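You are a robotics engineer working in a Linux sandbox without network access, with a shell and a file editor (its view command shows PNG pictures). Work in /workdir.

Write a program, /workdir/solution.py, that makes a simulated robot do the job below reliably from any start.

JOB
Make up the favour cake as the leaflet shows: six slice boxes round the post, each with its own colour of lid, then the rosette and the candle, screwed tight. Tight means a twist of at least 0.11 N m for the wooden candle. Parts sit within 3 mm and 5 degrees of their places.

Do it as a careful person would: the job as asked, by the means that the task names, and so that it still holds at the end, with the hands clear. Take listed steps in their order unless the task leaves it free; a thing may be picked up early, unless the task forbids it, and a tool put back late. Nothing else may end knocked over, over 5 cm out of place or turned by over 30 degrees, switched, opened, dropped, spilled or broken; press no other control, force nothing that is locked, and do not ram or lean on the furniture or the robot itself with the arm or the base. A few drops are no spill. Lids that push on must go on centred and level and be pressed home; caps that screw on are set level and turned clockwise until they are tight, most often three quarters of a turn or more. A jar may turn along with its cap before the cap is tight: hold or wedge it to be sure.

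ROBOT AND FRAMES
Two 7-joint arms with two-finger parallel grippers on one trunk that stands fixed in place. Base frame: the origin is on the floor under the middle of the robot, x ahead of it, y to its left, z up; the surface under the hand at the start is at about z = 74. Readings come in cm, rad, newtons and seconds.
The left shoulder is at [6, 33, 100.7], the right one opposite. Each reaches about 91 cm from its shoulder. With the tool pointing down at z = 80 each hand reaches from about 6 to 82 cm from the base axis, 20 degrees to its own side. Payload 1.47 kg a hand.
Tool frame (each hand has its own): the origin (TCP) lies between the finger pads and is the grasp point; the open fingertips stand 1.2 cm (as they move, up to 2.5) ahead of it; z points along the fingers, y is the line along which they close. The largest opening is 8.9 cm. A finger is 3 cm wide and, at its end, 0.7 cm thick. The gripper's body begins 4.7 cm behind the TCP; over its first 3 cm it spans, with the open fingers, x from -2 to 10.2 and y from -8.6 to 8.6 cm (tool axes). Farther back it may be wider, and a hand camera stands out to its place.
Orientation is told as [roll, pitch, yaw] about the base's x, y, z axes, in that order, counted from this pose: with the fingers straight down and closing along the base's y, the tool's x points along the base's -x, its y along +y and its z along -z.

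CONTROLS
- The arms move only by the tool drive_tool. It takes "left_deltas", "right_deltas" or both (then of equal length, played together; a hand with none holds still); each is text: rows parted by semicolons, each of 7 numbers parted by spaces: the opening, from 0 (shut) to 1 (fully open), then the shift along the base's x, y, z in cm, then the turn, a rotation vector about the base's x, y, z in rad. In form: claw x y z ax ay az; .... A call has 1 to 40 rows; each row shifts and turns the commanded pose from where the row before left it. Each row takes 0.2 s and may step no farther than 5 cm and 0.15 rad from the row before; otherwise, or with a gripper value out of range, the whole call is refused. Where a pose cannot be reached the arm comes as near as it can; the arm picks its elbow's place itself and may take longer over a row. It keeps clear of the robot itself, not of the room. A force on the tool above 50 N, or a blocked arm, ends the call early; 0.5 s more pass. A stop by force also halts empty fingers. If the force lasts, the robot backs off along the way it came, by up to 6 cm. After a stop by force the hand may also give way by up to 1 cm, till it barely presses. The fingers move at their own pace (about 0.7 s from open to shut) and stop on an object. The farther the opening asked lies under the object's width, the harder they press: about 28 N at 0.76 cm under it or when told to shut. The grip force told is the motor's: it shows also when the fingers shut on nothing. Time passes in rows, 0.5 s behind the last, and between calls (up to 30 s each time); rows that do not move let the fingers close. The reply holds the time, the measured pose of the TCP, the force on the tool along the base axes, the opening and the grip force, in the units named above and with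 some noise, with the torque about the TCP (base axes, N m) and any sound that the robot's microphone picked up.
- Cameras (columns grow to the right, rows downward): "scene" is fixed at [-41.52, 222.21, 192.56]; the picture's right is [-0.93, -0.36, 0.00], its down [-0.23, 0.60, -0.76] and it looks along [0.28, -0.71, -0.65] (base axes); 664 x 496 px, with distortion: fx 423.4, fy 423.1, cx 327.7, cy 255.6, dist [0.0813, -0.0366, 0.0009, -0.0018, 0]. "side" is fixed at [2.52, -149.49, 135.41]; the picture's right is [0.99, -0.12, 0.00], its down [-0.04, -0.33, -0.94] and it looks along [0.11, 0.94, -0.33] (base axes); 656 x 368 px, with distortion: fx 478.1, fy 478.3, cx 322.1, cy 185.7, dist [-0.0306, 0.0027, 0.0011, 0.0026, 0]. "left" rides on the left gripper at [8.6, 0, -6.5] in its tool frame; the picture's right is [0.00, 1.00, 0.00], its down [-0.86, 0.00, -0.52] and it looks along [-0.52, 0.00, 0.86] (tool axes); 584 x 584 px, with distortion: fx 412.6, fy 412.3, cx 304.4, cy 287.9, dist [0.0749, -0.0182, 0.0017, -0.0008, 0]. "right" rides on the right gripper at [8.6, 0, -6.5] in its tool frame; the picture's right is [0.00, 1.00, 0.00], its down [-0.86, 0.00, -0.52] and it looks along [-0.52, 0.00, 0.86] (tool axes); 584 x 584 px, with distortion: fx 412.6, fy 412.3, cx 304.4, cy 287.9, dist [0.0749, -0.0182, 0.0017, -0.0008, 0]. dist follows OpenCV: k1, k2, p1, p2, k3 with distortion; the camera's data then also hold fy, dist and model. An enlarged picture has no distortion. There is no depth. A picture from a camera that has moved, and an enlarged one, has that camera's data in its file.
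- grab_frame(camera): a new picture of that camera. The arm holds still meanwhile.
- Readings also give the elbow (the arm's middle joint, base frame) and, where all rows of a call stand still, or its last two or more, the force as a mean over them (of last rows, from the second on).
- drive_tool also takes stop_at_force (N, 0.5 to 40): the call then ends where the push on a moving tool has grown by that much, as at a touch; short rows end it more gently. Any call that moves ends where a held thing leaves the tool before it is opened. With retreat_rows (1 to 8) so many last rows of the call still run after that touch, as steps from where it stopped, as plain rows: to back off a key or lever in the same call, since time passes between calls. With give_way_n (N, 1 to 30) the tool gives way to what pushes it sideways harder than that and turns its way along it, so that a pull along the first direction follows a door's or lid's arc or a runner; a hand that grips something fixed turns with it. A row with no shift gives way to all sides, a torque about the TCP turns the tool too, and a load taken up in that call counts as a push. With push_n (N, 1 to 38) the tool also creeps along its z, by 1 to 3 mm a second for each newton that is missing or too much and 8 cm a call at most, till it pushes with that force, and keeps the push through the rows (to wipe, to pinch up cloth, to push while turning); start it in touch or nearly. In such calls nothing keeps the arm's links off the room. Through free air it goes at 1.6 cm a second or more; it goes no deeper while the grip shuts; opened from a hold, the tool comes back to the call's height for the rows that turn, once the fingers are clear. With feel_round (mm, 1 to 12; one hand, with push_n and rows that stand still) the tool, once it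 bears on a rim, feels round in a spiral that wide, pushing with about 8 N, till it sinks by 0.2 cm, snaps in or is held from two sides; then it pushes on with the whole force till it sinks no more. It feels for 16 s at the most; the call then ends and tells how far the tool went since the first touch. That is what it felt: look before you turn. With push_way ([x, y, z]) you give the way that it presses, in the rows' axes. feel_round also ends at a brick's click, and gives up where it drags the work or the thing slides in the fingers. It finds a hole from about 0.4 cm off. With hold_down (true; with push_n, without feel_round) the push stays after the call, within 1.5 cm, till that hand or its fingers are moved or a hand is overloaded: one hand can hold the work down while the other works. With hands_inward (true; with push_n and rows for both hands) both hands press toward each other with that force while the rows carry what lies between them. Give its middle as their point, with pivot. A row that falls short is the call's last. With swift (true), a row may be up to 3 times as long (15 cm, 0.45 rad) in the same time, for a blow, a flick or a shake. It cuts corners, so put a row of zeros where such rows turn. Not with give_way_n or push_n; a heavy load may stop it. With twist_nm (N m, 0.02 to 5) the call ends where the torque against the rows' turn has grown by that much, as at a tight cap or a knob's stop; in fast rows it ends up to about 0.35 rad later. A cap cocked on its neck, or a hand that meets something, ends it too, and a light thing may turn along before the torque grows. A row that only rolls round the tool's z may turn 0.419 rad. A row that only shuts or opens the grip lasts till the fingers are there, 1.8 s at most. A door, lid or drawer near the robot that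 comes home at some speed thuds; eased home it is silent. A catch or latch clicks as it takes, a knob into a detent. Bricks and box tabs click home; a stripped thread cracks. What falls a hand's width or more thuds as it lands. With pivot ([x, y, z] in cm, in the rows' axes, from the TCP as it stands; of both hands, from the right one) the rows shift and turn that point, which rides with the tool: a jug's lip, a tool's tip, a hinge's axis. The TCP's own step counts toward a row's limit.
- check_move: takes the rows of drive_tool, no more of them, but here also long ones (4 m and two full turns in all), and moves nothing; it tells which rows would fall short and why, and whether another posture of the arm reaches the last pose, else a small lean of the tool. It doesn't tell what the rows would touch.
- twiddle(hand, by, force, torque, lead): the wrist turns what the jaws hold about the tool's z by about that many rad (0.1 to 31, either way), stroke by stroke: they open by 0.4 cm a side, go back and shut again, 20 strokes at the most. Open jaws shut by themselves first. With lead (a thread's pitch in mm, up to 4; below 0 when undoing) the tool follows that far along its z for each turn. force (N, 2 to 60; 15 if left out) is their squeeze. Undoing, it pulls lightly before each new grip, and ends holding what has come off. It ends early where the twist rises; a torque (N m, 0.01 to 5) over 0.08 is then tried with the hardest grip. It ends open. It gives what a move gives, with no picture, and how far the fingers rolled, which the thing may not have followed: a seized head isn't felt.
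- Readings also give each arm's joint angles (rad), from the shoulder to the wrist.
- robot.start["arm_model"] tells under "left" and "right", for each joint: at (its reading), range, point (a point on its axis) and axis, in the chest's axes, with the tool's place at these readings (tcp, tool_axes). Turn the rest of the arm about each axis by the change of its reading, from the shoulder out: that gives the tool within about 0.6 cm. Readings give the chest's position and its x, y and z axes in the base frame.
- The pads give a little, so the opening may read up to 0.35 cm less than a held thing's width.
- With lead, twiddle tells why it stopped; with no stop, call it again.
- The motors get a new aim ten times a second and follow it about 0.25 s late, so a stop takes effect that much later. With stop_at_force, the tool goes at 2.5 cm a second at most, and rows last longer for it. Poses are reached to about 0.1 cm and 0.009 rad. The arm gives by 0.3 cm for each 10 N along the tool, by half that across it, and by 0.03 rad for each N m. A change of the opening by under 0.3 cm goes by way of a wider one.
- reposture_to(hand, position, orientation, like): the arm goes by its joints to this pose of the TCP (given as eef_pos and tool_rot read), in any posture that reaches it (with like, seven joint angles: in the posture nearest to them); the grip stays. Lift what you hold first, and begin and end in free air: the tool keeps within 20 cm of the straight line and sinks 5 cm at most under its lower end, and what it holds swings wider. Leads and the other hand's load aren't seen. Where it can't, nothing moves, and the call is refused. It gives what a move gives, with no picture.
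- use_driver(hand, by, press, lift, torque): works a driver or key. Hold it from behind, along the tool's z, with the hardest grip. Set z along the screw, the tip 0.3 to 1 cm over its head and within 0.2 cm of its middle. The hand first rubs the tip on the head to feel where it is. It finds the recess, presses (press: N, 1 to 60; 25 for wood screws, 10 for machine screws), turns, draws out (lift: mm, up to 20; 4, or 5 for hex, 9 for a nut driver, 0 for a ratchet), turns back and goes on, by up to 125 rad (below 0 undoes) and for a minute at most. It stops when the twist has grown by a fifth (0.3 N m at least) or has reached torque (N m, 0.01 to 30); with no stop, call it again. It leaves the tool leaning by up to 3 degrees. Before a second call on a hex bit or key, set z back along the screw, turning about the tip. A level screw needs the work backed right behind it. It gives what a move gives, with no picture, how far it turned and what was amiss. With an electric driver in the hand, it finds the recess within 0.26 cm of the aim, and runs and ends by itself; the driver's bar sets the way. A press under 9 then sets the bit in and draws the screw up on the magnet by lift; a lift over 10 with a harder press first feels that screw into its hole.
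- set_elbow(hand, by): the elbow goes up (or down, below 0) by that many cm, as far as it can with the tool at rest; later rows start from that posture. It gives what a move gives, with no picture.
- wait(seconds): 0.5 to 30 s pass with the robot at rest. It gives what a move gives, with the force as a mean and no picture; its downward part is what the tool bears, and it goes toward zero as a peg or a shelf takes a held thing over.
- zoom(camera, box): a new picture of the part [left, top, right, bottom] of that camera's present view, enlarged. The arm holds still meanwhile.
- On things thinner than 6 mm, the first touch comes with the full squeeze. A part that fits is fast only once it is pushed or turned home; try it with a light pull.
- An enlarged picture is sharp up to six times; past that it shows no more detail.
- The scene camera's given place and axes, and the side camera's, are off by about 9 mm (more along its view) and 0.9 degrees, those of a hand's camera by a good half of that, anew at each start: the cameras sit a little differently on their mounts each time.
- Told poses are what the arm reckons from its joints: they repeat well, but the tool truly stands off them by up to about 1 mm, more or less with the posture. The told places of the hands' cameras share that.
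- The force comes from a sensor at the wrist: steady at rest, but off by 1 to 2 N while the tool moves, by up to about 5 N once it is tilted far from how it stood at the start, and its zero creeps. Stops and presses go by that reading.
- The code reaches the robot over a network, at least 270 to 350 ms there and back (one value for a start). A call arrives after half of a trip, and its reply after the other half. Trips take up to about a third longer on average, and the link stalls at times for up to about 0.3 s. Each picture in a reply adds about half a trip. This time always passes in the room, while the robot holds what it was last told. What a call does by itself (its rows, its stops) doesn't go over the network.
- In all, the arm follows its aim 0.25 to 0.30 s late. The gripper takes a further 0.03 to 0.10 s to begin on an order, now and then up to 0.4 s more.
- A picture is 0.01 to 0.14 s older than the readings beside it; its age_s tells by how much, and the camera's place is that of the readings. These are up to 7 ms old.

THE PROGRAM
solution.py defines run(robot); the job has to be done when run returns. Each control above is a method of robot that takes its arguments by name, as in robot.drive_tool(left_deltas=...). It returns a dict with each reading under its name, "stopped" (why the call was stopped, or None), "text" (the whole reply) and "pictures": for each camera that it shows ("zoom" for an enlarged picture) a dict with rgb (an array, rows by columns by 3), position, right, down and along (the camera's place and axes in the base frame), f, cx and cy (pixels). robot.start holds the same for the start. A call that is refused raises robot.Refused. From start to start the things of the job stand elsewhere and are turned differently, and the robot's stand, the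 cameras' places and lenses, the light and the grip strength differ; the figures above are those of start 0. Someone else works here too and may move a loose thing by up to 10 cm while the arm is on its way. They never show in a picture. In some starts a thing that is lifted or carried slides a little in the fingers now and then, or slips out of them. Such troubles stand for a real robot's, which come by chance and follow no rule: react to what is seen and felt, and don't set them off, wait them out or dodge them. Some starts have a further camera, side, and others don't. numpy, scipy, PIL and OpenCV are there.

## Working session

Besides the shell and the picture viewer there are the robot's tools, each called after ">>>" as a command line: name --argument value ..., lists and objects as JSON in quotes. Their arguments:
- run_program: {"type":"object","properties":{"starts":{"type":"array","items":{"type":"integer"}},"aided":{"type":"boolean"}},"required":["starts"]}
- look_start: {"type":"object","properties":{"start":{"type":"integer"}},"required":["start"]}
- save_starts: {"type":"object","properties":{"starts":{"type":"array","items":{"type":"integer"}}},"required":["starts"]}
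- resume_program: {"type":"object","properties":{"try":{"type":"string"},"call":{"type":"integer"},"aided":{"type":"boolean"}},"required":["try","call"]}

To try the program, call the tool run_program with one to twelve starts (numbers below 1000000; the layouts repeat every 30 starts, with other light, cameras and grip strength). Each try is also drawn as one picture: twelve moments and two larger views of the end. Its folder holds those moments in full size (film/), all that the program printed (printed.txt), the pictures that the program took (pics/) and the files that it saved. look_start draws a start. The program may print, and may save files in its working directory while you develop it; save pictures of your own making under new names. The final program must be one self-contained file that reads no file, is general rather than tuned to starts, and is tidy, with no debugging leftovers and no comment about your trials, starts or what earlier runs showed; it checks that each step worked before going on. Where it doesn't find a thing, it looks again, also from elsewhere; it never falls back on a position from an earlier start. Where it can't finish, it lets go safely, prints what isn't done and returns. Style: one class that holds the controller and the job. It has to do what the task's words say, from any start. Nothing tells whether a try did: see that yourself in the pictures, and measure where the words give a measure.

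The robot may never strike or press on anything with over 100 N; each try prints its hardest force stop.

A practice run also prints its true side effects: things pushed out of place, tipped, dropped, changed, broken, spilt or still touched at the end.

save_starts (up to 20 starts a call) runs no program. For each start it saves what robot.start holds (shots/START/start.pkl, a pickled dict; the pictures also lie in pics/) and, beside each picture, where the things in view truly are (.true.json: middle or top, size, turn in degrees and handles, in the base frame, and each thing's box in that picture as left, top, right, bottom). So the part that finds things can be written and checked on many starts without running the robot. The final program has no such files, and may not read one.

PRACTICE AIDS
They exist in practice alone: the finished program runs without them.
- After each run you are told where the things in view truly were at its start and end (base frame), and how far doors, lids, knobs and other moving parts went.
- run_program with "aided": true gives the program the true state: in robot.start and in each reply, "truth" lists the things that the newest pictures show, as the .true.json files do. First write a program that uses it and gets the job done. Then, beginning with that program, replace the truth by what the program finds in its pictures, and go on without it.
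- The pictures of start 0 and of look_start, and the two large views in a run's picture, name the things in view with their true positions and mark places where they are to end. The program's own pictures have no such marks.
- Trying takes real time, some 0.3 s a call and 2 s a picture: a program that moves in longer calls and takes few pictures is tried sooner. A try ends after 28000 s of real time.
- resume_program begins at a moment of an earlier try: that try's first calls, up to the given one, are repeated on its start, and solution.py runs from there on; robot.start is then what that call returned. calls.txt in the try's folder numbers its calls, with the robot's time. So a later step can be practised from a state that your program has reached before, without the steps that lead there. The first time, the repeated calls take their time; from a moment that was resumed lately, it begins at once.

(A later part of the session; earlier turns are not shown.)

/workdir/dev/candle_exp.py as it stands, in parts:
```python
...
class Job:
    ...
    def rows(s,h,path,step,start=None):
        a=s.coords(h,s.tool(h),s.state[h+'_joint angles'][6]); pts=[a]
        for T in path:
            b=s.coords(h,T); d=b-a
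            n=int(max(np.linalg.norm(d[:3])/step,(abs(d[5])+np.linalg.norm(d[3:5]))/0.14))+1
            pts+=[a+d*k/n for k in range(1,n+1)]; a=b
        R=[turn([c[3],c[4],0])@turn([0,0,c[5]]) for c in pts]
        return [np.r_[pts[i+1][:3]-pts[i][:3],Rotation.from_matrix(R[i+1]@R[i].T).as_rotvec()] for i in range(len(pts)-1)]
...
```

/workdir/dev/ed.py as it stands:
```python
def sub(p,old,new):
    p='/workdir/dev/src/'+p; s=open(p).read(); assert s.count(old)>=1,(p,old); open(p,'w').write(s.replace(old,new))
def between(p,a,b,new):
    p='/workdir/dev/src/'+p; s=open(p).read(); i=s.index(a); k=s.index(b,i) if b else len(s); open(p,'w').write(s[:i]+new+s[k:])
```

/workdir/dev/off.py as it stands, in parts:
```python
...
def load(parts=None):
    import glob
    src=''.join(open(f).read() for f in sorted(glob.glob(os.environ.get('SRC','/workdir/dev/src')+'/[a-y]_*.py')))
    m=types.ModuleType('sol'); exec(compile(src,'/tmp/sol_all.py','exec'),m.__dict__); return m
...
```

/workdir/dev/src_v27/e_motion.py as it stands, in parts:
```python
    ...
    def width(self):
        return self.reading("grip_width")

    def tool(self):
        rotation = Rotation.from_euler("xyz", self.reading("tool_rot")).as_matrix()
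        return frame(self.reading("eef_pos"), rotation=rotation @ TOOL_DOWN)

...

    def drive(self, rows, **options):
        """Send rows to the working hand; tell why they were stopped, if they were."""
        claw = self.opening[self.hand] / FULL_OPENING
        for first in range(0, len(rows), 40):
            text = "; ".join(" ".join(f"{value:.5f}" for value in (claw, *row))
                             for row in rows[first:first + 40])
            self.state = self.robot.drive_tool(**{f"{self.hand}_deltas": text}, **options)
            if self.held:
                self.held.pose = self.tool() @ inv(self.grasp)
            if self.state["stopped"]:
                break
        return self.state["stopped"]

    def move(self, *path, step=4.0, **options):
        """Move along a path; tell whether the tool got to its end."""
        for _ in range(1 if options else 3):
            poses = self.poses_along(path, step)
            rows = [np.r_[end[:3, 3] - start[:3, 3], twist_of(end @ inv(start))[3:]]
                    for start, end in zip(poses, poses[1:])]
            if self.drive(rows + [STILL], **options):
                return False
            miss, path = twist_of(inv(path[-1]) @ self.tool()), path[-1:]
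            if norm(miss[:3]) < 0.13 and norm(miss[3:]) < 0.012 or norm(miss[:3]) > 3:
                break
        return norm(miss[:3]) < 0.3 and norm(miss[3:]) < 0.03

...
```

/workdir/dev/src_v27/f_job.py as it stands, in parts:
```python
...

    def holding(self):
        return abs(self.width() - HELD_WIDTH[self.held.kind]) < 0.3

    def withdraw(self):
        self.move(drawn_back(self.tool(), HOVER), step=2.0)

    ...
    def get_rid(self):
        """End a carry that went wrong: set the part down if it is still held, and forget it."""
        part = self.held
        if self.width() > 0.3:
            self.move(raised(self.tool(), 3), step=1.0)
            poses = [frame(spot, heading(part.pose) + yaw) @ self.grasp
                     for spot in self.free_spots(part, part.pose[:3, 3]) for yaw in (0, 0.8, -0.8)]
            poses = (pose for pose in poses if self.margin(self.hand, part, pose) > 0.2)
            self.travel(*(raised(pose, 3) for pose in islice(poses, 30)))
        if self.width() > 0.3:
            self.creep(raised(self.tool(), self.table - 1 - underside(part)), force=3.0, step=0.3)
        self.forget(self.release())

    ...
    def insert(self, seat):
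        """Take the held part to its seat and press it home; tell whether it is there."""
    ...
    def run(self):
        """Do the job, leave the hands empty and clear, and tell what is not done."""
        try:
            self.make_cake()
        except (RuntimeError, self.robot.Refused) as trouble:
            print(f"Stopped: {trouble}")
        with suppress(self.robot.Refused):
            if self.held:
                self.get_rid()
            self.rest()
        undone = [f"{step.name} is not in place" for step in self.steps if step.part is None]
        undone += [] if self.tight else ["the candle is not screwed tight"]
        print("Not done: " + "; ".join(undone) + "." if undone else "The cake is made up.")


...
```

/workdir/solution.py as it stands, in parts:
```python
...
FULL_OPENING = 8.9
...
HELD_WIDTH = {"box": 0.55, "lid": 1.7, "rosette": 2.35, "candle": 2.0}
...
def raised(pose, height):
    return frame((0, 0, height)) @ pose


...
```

View /tmp/a.png

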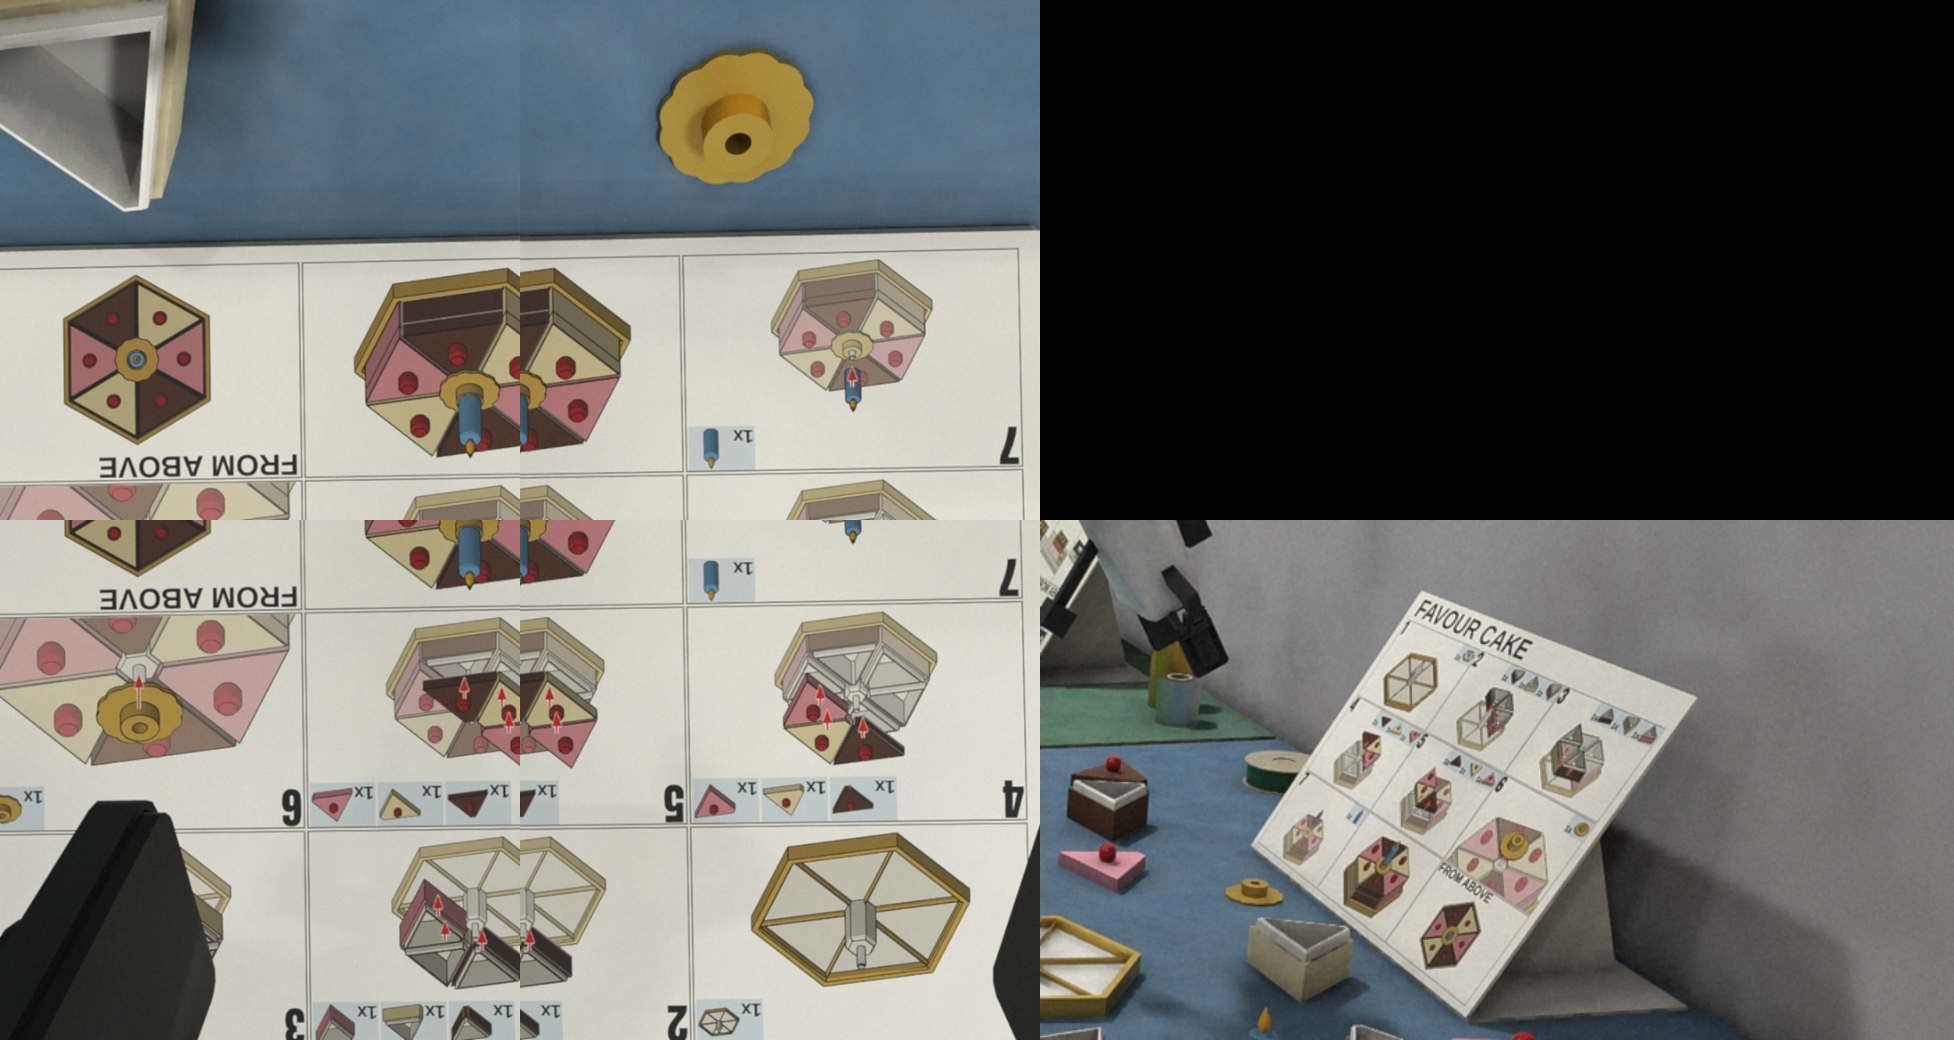

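```bash
cd /workdir; python - <<'EOF'
import pickle,glob,cv2,numpy as np
tiles=[]
for d in sorted(glob.glob('runs/03[123]_*'))+['runs/024_start30','runs/024_start31','runs/024_start32']:
    L=pickle.load(open(d+'/log.pkl','rb'))['log'][:12]; best=None
    for e in L:
        im=cv2.imdecode(e['pic']['rgb'],1).astype(int); top=im[:230]
        white=(top.min(2)>120)&(np.ptp(top,axis=2)<28)
        white=cv2.morphologyEx(white.astype(np.uint8),cv2.MORPH_OPEN,np.ones((9,9),np.uint8))
        n,lab,st,_=cv2.connectedComponentsWithStats(cv2.morphologyEx(white,cv2.MORPH_CLOSE,np.ones((15,15),np.uint8)))
        if n<2: continue
        k=1+st[1:,4].argmax(); x,y,w,h,a=st[k]
        if e['tool'][0,3]>60 and abs(e['tool'][1,3])<20 and (best is None or a>best[0]): best=(a,im[:190,:,::-1].astype(np.uint8))
    t=cv2.resize(best[1],(468,152),interpolation=cv2.INTER_AREA); cv2.putText(t,d[-2:],(2,145),0,0.6,(0,255,255),2); tiles.append(t)
tiles+=[np.zeros_like(tiles[0])]*(32-len(tiles))
cv2.imwrite('/tmp/a.png',np.vstack([np.hstack(tiles[i:i+4]) for i in range(0,32,4)]))
EOF
```

```text
(no output)
```

View /tmp/a.png

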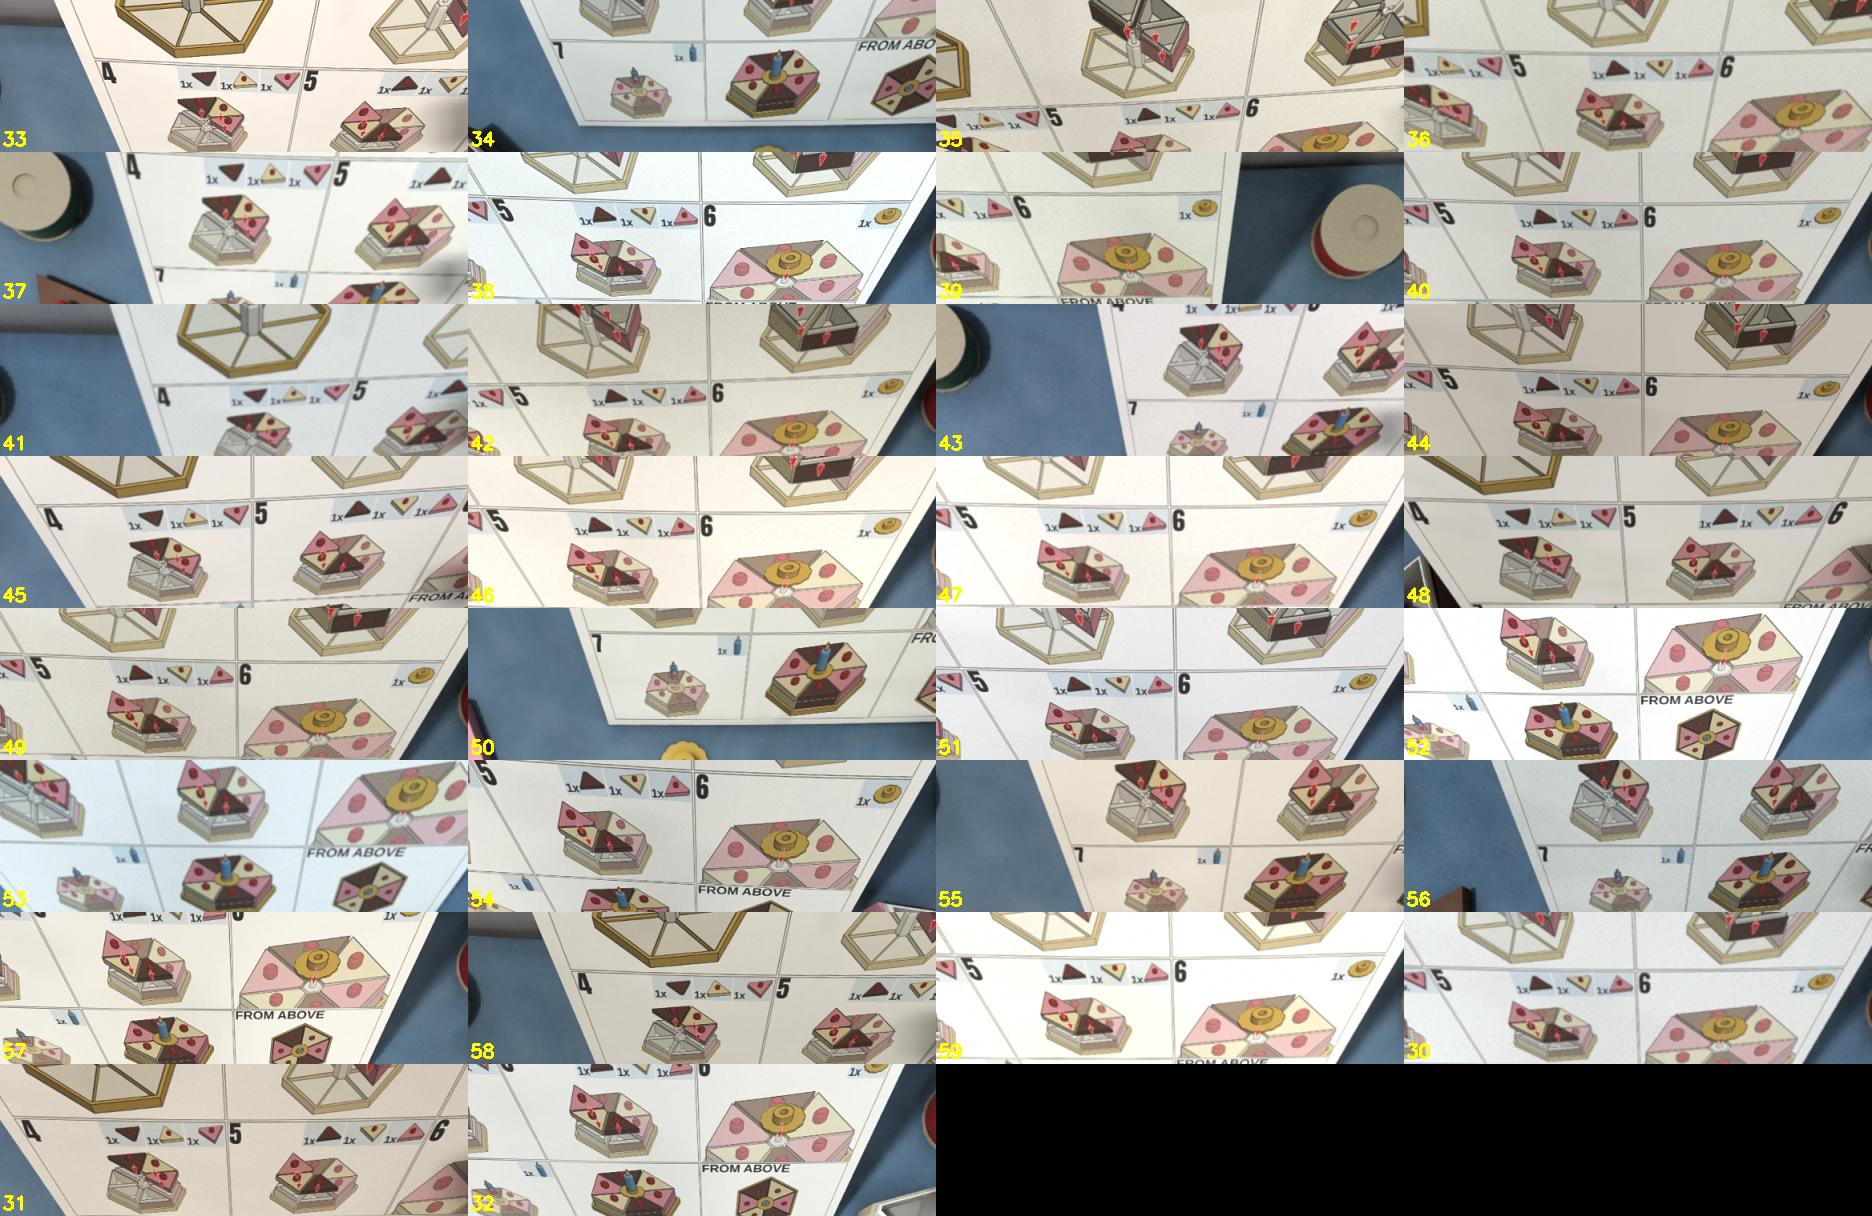

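```bash
cd /workdir; cat > /tmp/edit4.py <<'EOF'
import sys; sys.path.insert(0,'/workdir/dev')
from ed import sub, between
between('e_motion.py','    def drive(','    def move(','''    def drive(self, rows, **options):
        """Send rows to the working hand; tell why they were stopped, if they were."""
        claw, carrying = self.opening[self.hand] / FULL_OPENING, self.holding()
        for first in range(0, len(rows), 40):
            text = "; ".join(" ".join(f"{value:.5f}" for value in (claw, *row))
                             for row in rows[first:first + 40])
            self.state = self.robot.drive_tool(**{f"{self.hand}_deltas": text}, **options)
            if self.held:
                self.held.pose = self.tool() @ inv(self.grasp)
            if self.state["stopped"]:
                break
        if carrying and not self.holding():
            print(f"The {self.held.kind} has slipped out of the fingers.")
        return self.state["stopped"]

''')
sub('f_job.py','''    def holding(self):
        return abs(self.width() - HELD_WIDTH[self.held.kind]) < 0.3

''','')
sub('e_motion.py','''    def tool(self):
''','''    def holding(self):
        return self.held is not None and abs(self.width() - HELD_WIDTH[self.held.kind]) < 0.3

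    def tool(self):
''')
sub('f_job.py','''        if self.width() > 0.3:
            self.move(raised(self.tool(), 3), step=1.0)
''','''        if self.width() > 0.3:
            print(f"The {part.kind} is set down, to be taken up afresh.")
            self.move(raised(self.tool(), 3), step=1.0)
''')
sub('f_job.py','except (RuntimeError, self.robot.Refused) as trouble:','except Exception as trouble:')
EOF
python /tmp/edit4.py; sh dev/build.sh final; python dev/unused.py; awk 'length>100' solution.py | wc -l; grep -n -i "open(\|pickle\|debug\|trial\|start [0-9]\|truth\|todo" solution.py; sed -n 1,78p solution.py; sed -n '/# -* handling/,/def find_cake_again/p' solution.py; sed -n '/    def make_cake/,$p' solution.py
```

```text
1564 solution.py
unused def __init__
unknown attrs set()
0
586:        trials = np.r_[np.zeros((1, 6)), 1.2 * self.random.standard_normal((1500, 6))]
591:            columns = np.clip(np.rint(trials @ effect.T).astype(int) + reach + 1, 0, len(steps) - 1)
592:            scores = 80 * table[rows, columns].mean(1) - 0.5 * (trials ** 2).sum(1)
593:            best = trials[np.argsort(-scores)[:40]]
596:            trials = np.r_[best, np.tile(best, (30, 1)) + jitter]
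"""Make up the favour cake: six slice boxes, their lids, the rosette and the candle.

Lengths are in cm and angles in rad. A pose is a 4x4 matrix in the base frame. A part's own frame
lies in the middle of its underside, and a slice's x points from its tip to its back wall. Parts
are found and measured by laying their known shapes over the hand cameras' pictures.
"""
from contextlib import suppress
from functools import lru_cache
from itertools import islice, product
from types import SimpleNamespace as Record

import cv2
import numpy as np
from numpy.linalg import inv, norm
from scipy.optimize import least_squares
from scipy.spatial.transform import Rotation

# The robot.
HANDS = ("left", "right")
SIDE = {"left": 1, "right": -1}
SHOULDER = {"left": np.array([6, 33, 100.7]), "right": np.array([6, -33, 100.7])}
ARM_LENGTH, WRIST_OFFSET, FLANGE = 64.0, 7.6, 24.7
TOOL_DOWN = np.diag([-1.0, 1.0, -1.0])
CAMERA_PLACE = np.array([8.6, 0, -6.5])
CAMERA_TILT = 0.543
FULL_OPENING = 8.9
STILL = np.zeros(6)
FINGER = ((0, 0.7), (1, 0.7), (1.6, 1.3), (2.8, 1.3), (3.8, 2), (5, 2), (6, 3.2), (7.5, 4.2))

# The leaflet: the colours anticlockwise from above, and the pockets in the order they are filled.
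COLOURS = ("pink", "cream", "brown")
POCKET_ORDER = (1, 2, 0, 3, 4, 5)
SEAT = {"box": (4.75, 0, 0.8), "lid": (0, 0, 3.4), "rosette": (0, 0, 5.7), "candle": (0, 0, 7.8)}
STOCK = {**dict.fromkeys(product(("box", "lid"), COLOURS), 2),
         ("rosette", None): 1, ("candle", None): 1}
PLAY = np.array([0.06, 0.06, 0, 0, 0, 0.015])
SLICE_MIDDLE = 0.787
SCREWED_DOWN = 7.1
THREAD_PITCH_MM = 1.25
TIGHT_NM = 0.11

# The width that the fingers hold of each part, and the opening with which they come to it.
HELD_WIDTH = {"box": 0.55, "lid": 1.7, "rosette": 2.35, "candle": 2.0}
OPEN_WIDTH = {"box": 2.2, "lid": 3.6, "rosette": 4.2, "candle": 4.0}

# The places, told from its seat, at which a part is looked at on its way in.
WAY_IN = {"box": ((2.5, 0, 2.6), (0.35, 0, 1.4)), "lid": ((0.5, 0, 2.8), (0, 0, 1.7)),
          "rosette": ((0, 0, 4.4), (0, 0, 2.9)), "candle": ((0, 0, 2.4), (0, 0, 0.8))}

# How far from a part the hand hovers to look at it, and how often a step is tried.
HOVER = 9.0
TRIES = 12

# The places that the left hand's camera surveys, and where it rests; the right hand mirrors them.
SURVEY = ((36, 44), (57, 52), (76, 42), (76, 14), (57, 18), (36, 14))
SURVEY_RANGE = 38.0
REST = (44, 54, 100)

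# How far a path may rise and draw in towards the robot to pass what is in its way, least first.
DETOURS = sorted(product(range(30), (0, 10, 20)), key=lambda way: way[0] + 0.7 * way[1])

# The middle of the part of the table that both hands reach with ease.
COMMON_GROUND = np.array([50, 0, 74])

# The views of the board that true up a camera: the swing from straight on, and the range.
BOARD_VIEWS = ((0, 36), (1.5, 23), (0, 21), (-1.5, 23), (0.8, 28), (-0.8, 28))

# The scores from which a fit counts, and from which no better one need be sought.
GOOD_FIT, SURE_FIT = 0.56, 0.68

# Colours of the surfaces, lit from above; "own" stands for a slice's colour.
PALETTE = {
    "cloth": (91, 116, 140), "white": (215, 215, 215), "grey": (100, 100, 98),
    "pink": (215, 155, 173), "cream": (225, 216, 182), "brown": (115, 85, 72),
    "gold": (205, 173, 86), "bore": (90, 65, 25), "ochre": (200, 150, 48), "red": (175, 38, 44),
    "wax": (98, 155, 208), "steel": (150, 150, 155), "black": (30, 30, 30), "own": (190, 155, 140)}
SURFACE = {name: index for index, name in enumerate(PALETTE)}
RGB = np.array(list(PALETTE.values()), np.float32)
    # ---------------------------------------------------------------- handling

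    def withdraw(self):
        self.move(drawn_back(self.tool(), HOVER), step=2.0)

    def release(self):
        """Open the fingers and draw them back; the part that they held is loose again."""
        part, self.held = self.held, None
        self.loose.append(part)
        self.grip(OPEN_WIDTH[part.kind])
        self.withdraw()
        return part

    def measure_held(self, view):
        """Measure how the held part sits in the fingers; tell whether it was seen there."""
        part = self.held
        if not self.holding():
            return False
        pads = self.tool() @ frame((0, 0, fingertip(self.width()) - 0.7))
        spin = {"box": 0.015, "lid": 0.03, "rosette": 0.1, "candle": 0.001}[part.kind]
        fit = self.refit(view, part, self.known(part), pads, (
            (0.05, 0.05, 0.05, 0.008, 0.01, spin), (0.15, 0.06, 0.4, 0.01, 0.08, 2 * spin),
            (0.5, 0.1, 0.8, 0.03, 0.3, 5 * spin)))
        if fit.score < GOOD_FIT:
            return False
        part.pose = fit.motion @ part.pose
        self.grasp = inv(part.pose) @ self.tool()
        return True

    def close_in(self, part, plan):
        """Hover at a part and measure it; give the pose to grasp it, if it is still as planned."""
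        self.take_over(plan.hand)
        self.opening[self.hand] = OPEN_WIDTH[part.kind]
        planned, colour = part.pose @ plan.grasp, part.colour
        hovers = [drawn_back(planned, way) for way in (HOVER, 5)]
        if not self.travel(*(pose for pose in hovers if self.slack(self.hand, pose) >= 0)):
            self.failed.append((self.hand, planned))
            return None
        view, others = self.look(), self.known(part)
        fit = self.fit_loose(view, part, others, 0.3, 0.06)
        if fit.score < GOOD_FIT:
            self.failed.append((self.hand, planned))
            self.disbelieve(part)
            self.review(view)
            return None
        part.pose, part.score = fit.motion @ part.pose, 1.0
        part.colour = self.colour_of(view, part, others) or colour
        self.review(view)
        pose = part.pose @ plan.grasp
        as_planned = part.colour == colour and norm(pose - planned) < 1.5
        return pose if as_planned and self.margin(self.hand, part, pose) > -0.15 else None

    def pick(self, part, plan):
        """Take a part up as planned; tell whether it is in the hand."""
        pose = self.close_in(part, plan)
        if pose is None:
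            return False
        if self.move(drawn_back(pose, 5), step=2.0) and self.creep(pose):
            self.grip(0)
            self.forget(part)
            self.held, self.grasp = part, plan.grasp
            lifted = self.holding() and self.move(raised(pose, 2.5), step=1.0)
            if lifted and self.measure_held(self.look()):
                return True
            self.creep(pose)
            self.release()
        else:
            self.withdraw()
        self.failed.append((self.hand, pose))
        self.forget(part)
        self.review(self.look())
        return False

    def put_down(self, goal):
        """Stand the held part on the table."""
        if self.travel(raised(goal, 2.5) @ self.grasp) and self.measure_held(self.look()):
            self.creep(raised(goal, -0.3) @ self.grasp, force=3.0, step=0.3)
            self.release().pose = goal
            return True
        return False

    def get_rid(self):
        """End a carry that went wrong: set the part down if it is still held, and forget it."""
        part = self.held
        if self.width() > 0.3:
            print(f"The {part.kind} is set down, to be taken up afresh.")
            self.move(raised(self.tool(), 3), step=1.0)
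            poses = [frame(spot, heading(part.pose) + yaw) @ self.grasp
                     for spot in self.free_spots(part, part.pose[:3, 3]) for yaw in (0, 0.8, -0.8)]
            poses = (pose for pose in poses if self.margin(self.hand, part, pose) > 0.2)
            self.travel(*(raised(pose, 3) for pose in islice(poses, 30)))
        if self.width() > 0.3:
            self.creep(raised(self.tool(), self.table - 1 - underside(part)), force=3.0, step=0.3)
        self.forget(self.release())

    def find_cake_again(self):
    def make_cake(self):
        self.get_to_know_the_table()
        while not self.tight:
            step = next((step for step in self.steps if step.part is None), self.steps[-1])
            if step.tries == TRIES:
                raise RuntimeError(f"{step.name} would not go on")
            step.tries += 1
            if step.part is None:
                self.attempt(step)
            else:
                self.screw_candle(step)
        self.inspect()

    def run(self):
        """Do the job, leave the hands empty and clear, and tell what is not done."""
        try:
            self.make_cake()
        except Exception as trouble:
            print(f"Stopped: {trouble}")
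        with suppress(self.robot.Refused):
            if self.held:
                self.get_rid()
            self.rest()
        undone = [f"{step.name} is not in place" for step in self.steps if step.part is None]
        undone += [] if self.tight else ["the candle is not screwed tight"]
        print("Not done: " + "; ".join(undone) + "." if undone else "The cake is made up.")


def run(robot):
    CakeMaker(robot).run()
```

```bash
cd /workdir && ls && wc -l solution.py && grep -n "trials" dev/src/*.py && grep -n "taken up afresh" dev/src/*.py && cat dev/build.sh
```

```text
__pycache__
dev
explore_base.py
geomfit.py
pics
runs
sheet.py
shots
solution.py
start0
tools_layout.py
view
1564 solution.py
dev/src/c_vision.py:209:        trials = np.r_[np.zeros((1, 6)), 1.2 * self.random.standard_normal((1500, 6))]
dev/src/c_vision.py:214:            columns = np.clip(np.rint(trials @ effect.T).astype(int) + reach + 1, 0, len(steps) - 1)
dev/src/c_vision.py:215:            scores = 80 * table[rows, columns].mean(1) - 0.5 * (trials ** 2).sum(1)
dev/src/c_vision.py:216:            best = trials[np.argsort(-scores)[:40]]
dev/src/c_vision.py:219:            trials = np.r_[best, np.tile(best, (30, 1)) + jitter]
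dev/src/f_job.py:86:            print(f"The {part.kind} is set down, to be taken up afresh.")
#!/bin/sh
cd /workdir; if [ "$1" = final ]; then cat dev/src/[a-y]_*.py > solution.py; else cat dev/src/[a-z]_*.py > solution.py; fi; python -m py_compile solution.py && wc -l solution.py
```

```bash
cd /workdir && sed -n 1,420p solution.py
```

```text
"""Make up the favour cake: six slice boxes, their lids, the rosette and the candle.

Lengths are in cm and angles in rad. A pose is a 4x4 matrix in the base frame. A part's own frame
lies in the middle of its underside, and a slice's x points from its tip to its back wall. Parts
are found and measured by laying their known shapes over the hand cameras' pictures.
"""
from contextlib import suppress
from functools import lru_cache
from itertools import islice, product
from types import SimpleNamespace as Record

import cv2
import numpy as np
from numpy.linalg import inv, norm
from scipy.optimize import least_squares
from scipy.spatial.transform import Rotation

# The robot.
HANDS = ("left", "right")
SIDE = {"left": 1, "right": -1}
SHOULDER = {"left": np.array([6, 33, 100.7]), "right": np.array([6, -33, 100.7])}
ARM_LENGTH, WRIST_OFFSET, FLANGE = 64.0, 7.6, 24.7
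TOOL_DOWN = np.diag([-1.0, 1.0, -1.0])
CAMERA_PLACE = np.array([8.6, 0, -6.5])
CAMERA_TILT = 0.543
FULL_OPENING = 8.9
STILL = np.zeros(6)
FINGER = ((0, 0.7), (1, 0.7), (1.6, 1.3), (2.8, 1.3), (3.8, 2), (5, 2), (6, 3.2), (7.5, 4.2))

# The leaflet: the colours anticlockwise from above, and the pockets in the order they are filled.
COLOURS = ("pink", "cream", "brown")
POCKET_ORDER = (1, 2, 0, 3, 4, 5)
SEAT = {"box": (4.75, 0, 0.8), "lid": (0, 0, 3.4), "rosette": (0, 0, 5.7), "candle": (0, 0, 7.8)}
STOCK = {**dict.fromkeys(product(("box", "lid"), COLOURS), 2),
         ("rosette", None): 1, ("candle", None): 1}
PLAY = np.array([0.06, 0.06, 0, 0, 0, 0.015])
SLICE_MIDDLE = 0.787
SCREWED_DOWN = 7.1
THREAD_PITCH_MM = 1.25
TIGHT_NM = 0.11

# The width that the fingers hold of each part, and the opening with which they come to it.
HELD_WIDTH = {"box": 0.55, "lid": 1.7, "rosette": 2.35, "candle": 2.0}
OPEN_WIDTH = {"box": 2.2, "lid": 3.6, "rosette": 4.2, "candle": 4.0}

# The places, told from its seat, at which a part is looked at on its way in.
WAY_IN = {"box": ((2.5, 0, 2.6), (0.35, 0, 1.4)), "lid": ((0.5, 0, 2.8), (0, 0, 1.7)),
          "rosette": ((0, 0, 4.4), (0, 0, 2.9)), "candle": ((0, 0, 2.4), (0, 0, 0.8))}

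# How far from a part the hand hovers to look at it, and how often a step is tried.
HOVER = 9.0
TRIES = 12

# The places that the left hand's camera surveys, and where it rests; the right hand mirrors them.
SURVEY = ((36, 44), (57, 52), (76, 42), (76, 14), (57, 18), (36, 14))
SURVEY_RANGE = 38.0
REST = (44, 54, 100)

# How far a path may rise and draw in towards the robot to pass what is in its way, least first.
DETOURS = sorted(product(range(30), (0, 10, 20)), key=lambda way: way[0] + 0.7 * way[1])

# The middle of the part of the table that both hands reach with ease.
COMMON_GROUND = np.array([50, 0, 74])

# The views of the board that true up a camera: the swing from straight on, and the range.
BOARD_VIEWS = ((0, 36), (1.5, 23), (0, 21), (-1.5, 23), (0.8, 28), (-0.8, 28))

# The scores from which a fit counts, and from which no better one need be sought.
GOOD_FIT, SURE_FIT = 0.56, 0.68

# Colours of the surfaces, lit from above; "own" stands for a slice's colour.
PALETTE = {
    "cloth": (91, 116, 140), "white": (215, 215, 215), "grey": (100, 100, 98),
    "pink": (215, 155, 173), "cream": (225, 216, 182), "brown": (115, 85, 72),
    "gold": (205, 173, 86), "bore": (90, 65, 25), "ochre": (200, 150, 48), "red": (175, 38, 44),
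    "wax": (98, 155, 208), "steel": (150, 150, 155), "black": (30, 30, 30), "own": (190, 155, 140)}
SURFACE = {name: index for index, name in enumerate(PALETTE)}
RGB = np.array(list(PALETTE.values()), np.float32)

# The map of the table: the corner, the size of a cell, the number of cells, and its far side.
MAP_CORNER, MAP_CELL, MAP_SHAPE = np.array([0.0, -90.0]), 1.0, (120, 180)
FAR_SIDE = 65


def turn(vector):
    return Rotation.from_rotvec(vector).as_matrix()


def frame(place=(0, 0, 0), yaw=0.0, rotation=None):
    pose = np.eye(4)
    pose[:3, 3] = place
    pose[:3, :3] = turn([0, 0, yaw]) if rotation is None else rotation
    return pose


def pose_of(twist):
    return frame(twist[:3], rotation=turn(twist[3:]))


def twist_of(pose):
    return np.r_[pose[:3, 3], Rotation.from_matrix(pose[:3, :3]).as_rotvec()]


def apply(pose, points):
    return np.asarray(points) @ pose[:3, :3].T + pose[:3, 3]


def raised(pose, height):
    return frame((0, 0, height)) @ pose


def drawn_back(pose, way):
    return pose @ frame((0, 0, -way))


def heading(pose):
    return np.arctan2(pose[1, 0], pose[0, 0])


def tilt(pose):
    return np.arccos(np.clip(pose[2, 2], -1, 1))


def wrap(angle):
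    return (angle + np.pi) % (2 * np.pi) - np.pi


def unit(vectors):
    return vectors / (norm(vectors, axis=-1, keepdims=True) + 1e-12)


def pointing(yaw, lean):
    """The tool's axes when it leans in the plane of its camera and is then turned by yaw."""
    return turn([0, 0, yaw]) @ turn([0, lean, 0]) @ TOOL_DOWN


def fingertip(width):
    """How far the fingertips stand ahead of the TCP at an opening."""
    return np.sqrt(5.5 ** 2 - (width / 2 - 0.89) ** 2) - 3.0


def cell_of(points):
    """Where points lie on the map of the table, as its index."""
    cells = (points[..., :2] - MAP_CORNER) // MAP_CELL
    return tuple(np.clip(cells, 0, np.array(MAP_SHAPE) - 1).astype(int).T)


def square(size):
    return np.ones((size, size), np.uint8)


def tone(rgb):
    """Two colour ratios, which shading leaves alone, and a small measure of brightness."""
    logs = np.log(rgb + 4)
    return np.stack([logs[..., 0] - logs[..., 1], logs[..., 2] - logs[..., 1],
                     logs.sum(-1) / 12], -1)


def outline(angles, offsets=0.0, centre=0.0, lobes=1.0):
    """A polygon given by its sides, with the way in which its corners move as it is grown."""
    normals = np.c_[np.cos(angles), np.sin(angles)]
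    offsets = offsets + centre * normals[:, 0]
    meet = inv(np.stack([normals, np.roll(normals, -1, 0)], 1))
    corners = np.einsum("nij,nj->ni", meet, np.c_[offsets, np.roll(offsets, -1)])
    return Record(normals=normals, offsets=offsets, corners=corners,
                  growth=meet.sum(2) * np.reshape(lobes, (-1, 1)))


def around(count):
    return np.arange(count) * 2 * np.pi / count


SLICE = outline(np.radians([0, 120, 180, 240]), np.array([3.4, 2.22, 3.4, 2.22]))
HEXAGON, ROUND, KNOB = outline(around(6)), outline(around(20)), outline(around(14), centre=1.0)
LOBED = outline(around(48), lobes=np.tile([1, 0.984, 0.945, 0.984], 12))

# Each part as outlines swept through rings of (growth, height, surface up to the next ring).
SHAPES = {
    "box": [(SLICE, [(0, 0.07, "own"), (0, 3.39, "own"), (-0.31, 3.39, "white"),
                     (-0.31, 4.2, "white"), (-0.41, 4.39, "white"), (-0.57, 4.39, "grey"),
                     (-0.55, 0.3, "grey")])],
    "lid": [(SLICE, [(-0.25, 1.2, "own"), (-0.25, 0.04, "own"), (0, 0.04, "own"),
                     (0, 1.49, "own")]),
            (KNOB, [(0.58, 1.5, "red"), (0.82, 1.85, "red"), (0.84, 2.78, "red"),
                    (0.6, 3.17, "red")])],
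    "rosette": [(LOBED, [(2.7, 0, "gold"), (2.7, 0.3, "gold")]),
                (ROUND, [(1.19, 0.3, "ochre"), (1.19, 1.4, "gold"), (0.45, 1.4, "bore"),
                         (0.45, 0.35, "bore")])],
    "candle": [(ROUND, [(0.99, 0, "wax"), (0.99, 4.47, "wax"), (0.88, 4.6, "wax")]),
               (ROUND, [(0.19, 4.6, "ochre"), (0.445, 5.25, "ochre"), (0.33, 5.9, "ochre"),
                        (0.06, 6.6, "ochre")])],
    "board": [(HEXAGON, [(8.95, 0.05, "gold"), (8.95, 1.75, "gold"), (8.45, 1.75, "gold"),
                         (8.24, 1.42, "gold"), (8.24, 0.82, "white")]),
              (HEXAGON, [(1.26, 0.82, "white"), (1.26, 5.35, "white"), (1.04, 5.7, "white")]),
              (ROUND, [(0.38, 5.7, "steel"), (0.37, 8.1, "steel")])]}

# The room that each part takes up, as prisms of (outline, inner growth, outer growth, height).
BULK = {
    "box": [(SLICE, -0.54, 0, 4.4), (SLICE, -9, 0, 0.4)],
    "lid": [(SLICE, -9, 0, 1.5), (KNOB, -9, 0.85, 3.2)],
    "rosette": [(ROUND, -9, 2.7, 0.3), (ROUND, -9, 1.2, 1.4)],
    "candle": [(ROUND, -9, 1.0, 4.6), (ROUND, -9, 0.45, 6.6)],
    "board": [(HEXAGON, 8.24, 8.95, 1.75), (HEXAGON, -9, 8.95, 0.8), (HEXAGON, -9, 1.25, 5.7),
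              (ROUND, -9, 0.4, 8.1)]}

# The turns at which a part is looked for, and its point that stands out from the cloth.
TURNS = {"box": around(24), "lid": around(24), "rosette": [0], "candle": [0],
         "board": around(36)[:6]}
MARK = {"box": (SLICE_MIDDLE, 0, 2.5), "lid": (SLICE_MIDDLE, 0, 1.2), "rosette": (0, 0, 0.3),
        "candle": (0, 0, 5.4), "board": (0, 0, 1)}

# How high a part's frame lies when it is on its side; and the heights at which a dropped one may
# have landed on something.
ON_ITS_SIDE = {"box": 3.4, "candle": 1.0}
LEDGES = (1.5, 4.0, 6.5)


def mesh_of(sweeps):
    """Faces and edges of solids, each given as rings of corners and the surface of each band."""
    quads, normals, surfaces, ends, sides = [], [], [], [], []
    for rings, bands in sweeps:
        caps = [np.broadcast_to(ring.mean(0), ring.shape) for ring in (rings[0], rings[-1])]
        grid = np.array([caps[0], *rings, caps[1]])
        ahead = np.roll(grid, -1, 1)
        index = sum(map(len, quads)) + np.arange(grid[1:, :, 0].size).reshape(len(grid) - 1, -1)
        quads.append(np.stack([grid[:-1], ahead[:-1], ahead[1:], grid[1:]], 2).reshape(-1, 4, 3))
        normals.append(unit(np.cross(ahead[1:] - grid[:-1], grid[1:] - ahead[:-1])).reshape(-1, 3))
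        surfaces.append(np.repeat([SURFACE[band] for band in bands[:1] + bands], grid.shape[1]))
        ends += [np.stack([grid[1:-1], ahead[1:-1]], 2), np.stack([grid[1:-2], grid[2:-1]], 2)]
        sides += [np.stack([index[:-1], index[1:]], 2),
                  np.stack([index[1:-1], np.roll(index[1:-1], 1, 1)], 2)]
    quads, normals, surfaces = (np.concatenate(rows) for rows in (quads, normals, surfaces))
    ends = np.concatenate([end.reshape(-1, 2, 3) for end in ends])
    sides = np.concatenate([side.reshape(-1, 2) for side in sides])
    sharp = ((normals[sides].prod(1).sum(1) < 0.75)
             | (surfaces[sides[:, 0]] != surfaces[sides[:, 1]]))
    corners = quads.reshape(-1, 3)
    centre = (corners.min(0) + corners.max(0)) / 2
    along = [start + np.linspace(0, 1, int(norm(end - start) / 0.6) + 2)[:, None] * (end - start)
             for start, end in ends]
    along = np.concatenate(along)
    points = along[np.unique(np.round(along / 0.6), axis=0, return_index=True)[1]]
    return Record(quads=quads, normals=normals, surfaces=surfaces, ends=ends, sides=sides,
                  sharp=sharp, centre=centre, radius=norm(corners - centre, axis=1).max(),
                  corners=np.unique(corners, axis=0), points=points)


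@lru_cache(None)
def part_mesh(kind):
    return mesh_of([([np.c_[shape.corners + size * shape.growth, np.full(len(shape.corners), z)]
                      for size, z, _ in rings], [surface for _, _, surface in rings])
                    for shape, rings in SHAPES[kind]])


@lru_cache(None)
def finger_mesh(width):
    """The two fingers in the tool's frame, a little oversize, to tell what they hide."""
    sweeps = []
    for side in (1, -1):
        rings = [side * np.array([[1.7, -0.1, 0], [1.7, thick + 0.2, 0], [-1.7, thick + 0.2, 0],
                                  [-1.7, -0.1, 0]])
                 + [0, side * width / 2, fingertip(width) + 0.15 - back]
                 for back, thick in FINGER[::-1]]
        sweeps.append((rings, ["black"] * len(rings)))
    return mesh_of(sweeps)


@lru_cache(None)
def hand_points(width):
    """Points on the fingers, the gripper's body, the wrist and the camera, in the tool's frame."""
    fingers = [(x, side * (width / 2 + y), fingertip(width) - back) for back, thick in FINGER
               for x in (-1.55, -0.8, 0, 0.8, 1.55) for y in (0, thick) for side in (1, -1)]
    body = [(x, y, z) for z, half in ((-4.7, 2.8), (-9, 3.5), (-15, 4.5), (-22, 5.5))
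            for x in (-half, 0, half) for y in (-5.5, -2.5, 0, 2.5, 5.5)]
    camera = [(x, y, z) for x, z in ((7.3, -7), (9.8, -5.6), (11.2, -8), (9, -9.5), (6, -10.5))
              for y in (-1.4, 1.4)]
    return np.array(fingers + body + camera)


@lru_cache(None)
def grasps(kind):
    """The ways to hold a part, as poses of the tool in its frame, the plainest first.

    A box is held by a wall, a lid by its knob and the rosette by its hub.
    """
    found, leans = [], [10, 20, 30, 40, 48] + [60] * (kind == "candle")
    for lean in np.radians([0, *leans, *-np.array(leans)]):
        slant, ramp = abs(np.sin(lean)), np.clip(2.8 * lean, -1, 1)
        if kind == "box":
            aside, deeper = -1.2 * np.sin(lean), 0
            sites = [((SLICE_MIDDLE + 2.345 * np.cos(wall), 2.345 * np.sin(wall), 2 + 0.9 * slant),
                      wall + side * np.pi / 2, 0.5 * bool(wall))
                     for wall in around(3) for side in (1, -1)]
        elif kind == "candle":
            aside, deeper = 0.75 * ramp, 0.6 * slant ** 2
            sites = [((0, 0, 1.8 + 1.55 * slant), yaw, 0) for yaw in around(24)]
        else:
            aside, deeper, (x, z) = -0.9 * ramp, 0, (1, 1.75) if kind == "lid" else (0, 0.5)
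            sites = [((x, 0, z + (1.55 - abs(aside)) * slant), yaw, 0) for yaw in around(24)]
        for place, yaw, cost in sites:
            rotation = pointing(yaw, lean)
            tip = rotation @ [aside, 0, fingertip(HELD_WIDTH[kind]) - deeper]
            found.append(Record(pose=frame(place - tip, rotation=rotation), lean=abs(lean),
                                cost=cost + 10 * abs(lean)))
    return sorted(found, key=lambda grasp: grasp.cost)


def new_step(kind, pocket=None):
    colour = None if pocket is None else COLOURS[pocket % 3]
    name = f"the {colour} {kind} of slice {pocket + 1}" if colour else f"the {kind}"
    return Record(kind=kind, colour=colour, pocket=pocket, name=name, part=None, tries=0)


def new_part(kind, pose, colour=None):
    return Record(kind=kind, colour=colour, pose=pose, mesh=part_mesh(kind), seat=None, score=0.0)


def sort_of(thing):
    return thing.kind, thing.colour


def shifted(parts, motion):
    """Copies of the parts, moved together."""
    return [Record(**{**vars(part), "pose": motion @ part.pose}) for part in parts]


def ways_to_lie(kind, table, dropped):
    """Models of a part upright on the table and, if it may have been dropped, lying anyhow."""
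    ways = [(np.eye(4), TURNS[kind])]
    if dropped and kind in ON_ITS_SIDE:
        ways.append((pose_of([0, 0, ON_ITS_SIDE[kind], 0, np.pi / 2, 0]), around(24)))
    return [([new_part(kind, raised(pose, table + height))], turns)
            for height in (0, *LEDGES * dropped) for pose, turns in ways]


def middle(part):
    return apply(part.pose, part.mesh.centre)


def underside(part):
    return apply(part.pose, part.mesh.corners)[:, 2].min()


def distance(part, points):
    """How far each point is from a part; below zero inside it."""
    local = apply(inv(part.pose), points)
    gaps = []
    for shape, inner, outer, height in BULK[part.kind]:
        size = (local[:, :2] @ shape.normals.T - shape.offsets).max(1)
        gaps.append(np.max([inner - size, size - outer, local[:, 2] - height, -local[:, 2]], 0))
    return np.min(gaps, 0)


class CakeMaker:
    """The controller of both arms, and the job."""

    def __init__(self, robot):
        self.robot = robot
        self.state = robot.start
        self.random = np.random.default_rng(0)
        self.opening = {hand: FULL_OPENING for hand in HANDS}
        self.camera_error = {hand: np.eye(4) for hand in HANDS}
        self.colour_gain = {}
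        self.table = 74.0
        self.heights = np.zeros(MAP_SHAPE)
        self.free = np.zeros(MAP_SHAPE, bool)
        self.cake = []
        self.loose = []
        self.held = None
        self.grasp = None
        self.hand = HANDS[0]
        self.steps = [new_step(kind, pocket) for kind in ("box", "lid") for pocket in POCKET_ORDER]
        self.steps += [new_step("rosette"), new_step("candle")]
        self.failed = []
        self.false_leads = []
        self.tight = False

    # ---------------------------------------------------------------- pictures

    def look(self):
        """Take a picture with the working hand's camera, free of distortion and colour cast."""
        hand = self.hand
        picture = self.robot.grab_frame(camera=hand)["pictures"][hand]
        focal, centre = 1.05 * picture["f"], np.array([picture["cx"], picture["cy"]])
        lens, ideal = (np.array([[fx, 0, centre[0]], [0, fy, centre[1]], [0, 0, 1]]) for fx, fy in
                       ((picture["f"], picture.get("fy", picture["f"])), (focal, focal)))
        rgb = cv2.undistort(picture["rgb"], lens, np.array(picture.get("dist", np.zeros(5))),
                            None, ideal).astype(np.float32)
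        glare = rgb.max(2) > 240
        cloth = rgb[(rgb[..., 2] > 1.25 * rgb[..., 0]) & (rgb[..., 2] > rgb[..., 1])
                    & (rgb[..., 1] > 60)]
        if len(cloth) > 0.3 * glare.size or hand not in self.colour_gain:
            cast = np.median(tone(cloth), 0) - tone(RGB[0]) if len(cloth) else np.zeros(3)
            self.colour_gain[hand] = np.exp(-np.array([cast[0], 0, cast[1]], np.float32))
        axes = np.array([picture["right"], picture["down"], picture["along"]]).T
        told = frame(picture["position"], rotation=Rotation.from_matrix(axes).as_matrix())
        fingers = Record(kind="fingers", colour=None, pose=self.tool(),
                         mesh=finger_mesh(round(self.width(), 1)))
        return Record(hand=hand, told=told, focal=focal, centre=centre, fingers=fingers,
                      rgb=cv2.GaussianBlur(rgb * self.colour_gain[hand], (0, 0), 0.6),
                      glare=glare, size=np.array(glare.shape[::-1]), likeness=None)

    def camera(self, view):
        return view.told @ self.camera_error[view.hand]

    def project(self, view, points):
        local = apply(inv(self.camera(view)), points)
        depth = np.maximum(local[..., 2:], 0.1)
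        return view.centre + view.focal * local[..., :2] / depth, depth[..., 0]

    def rays(self, view, pixels):
        flat = (pixels - view.centre) / view.focal
        return np.c_[flat, np.ones(len(flat))] @ self.camera(view)[:3, :3].T

    def spot_at(self, view, pixel, height):
        """The point seen at a pixel if it lies at this height."""
        eye, ray = self.camera(view)[:3, 3], self.rays(view, np.array([pixel]))[0]
        return eye + ray * (height - eye[2]) / min(ray[2], -0.05)

    @staticmethod
```

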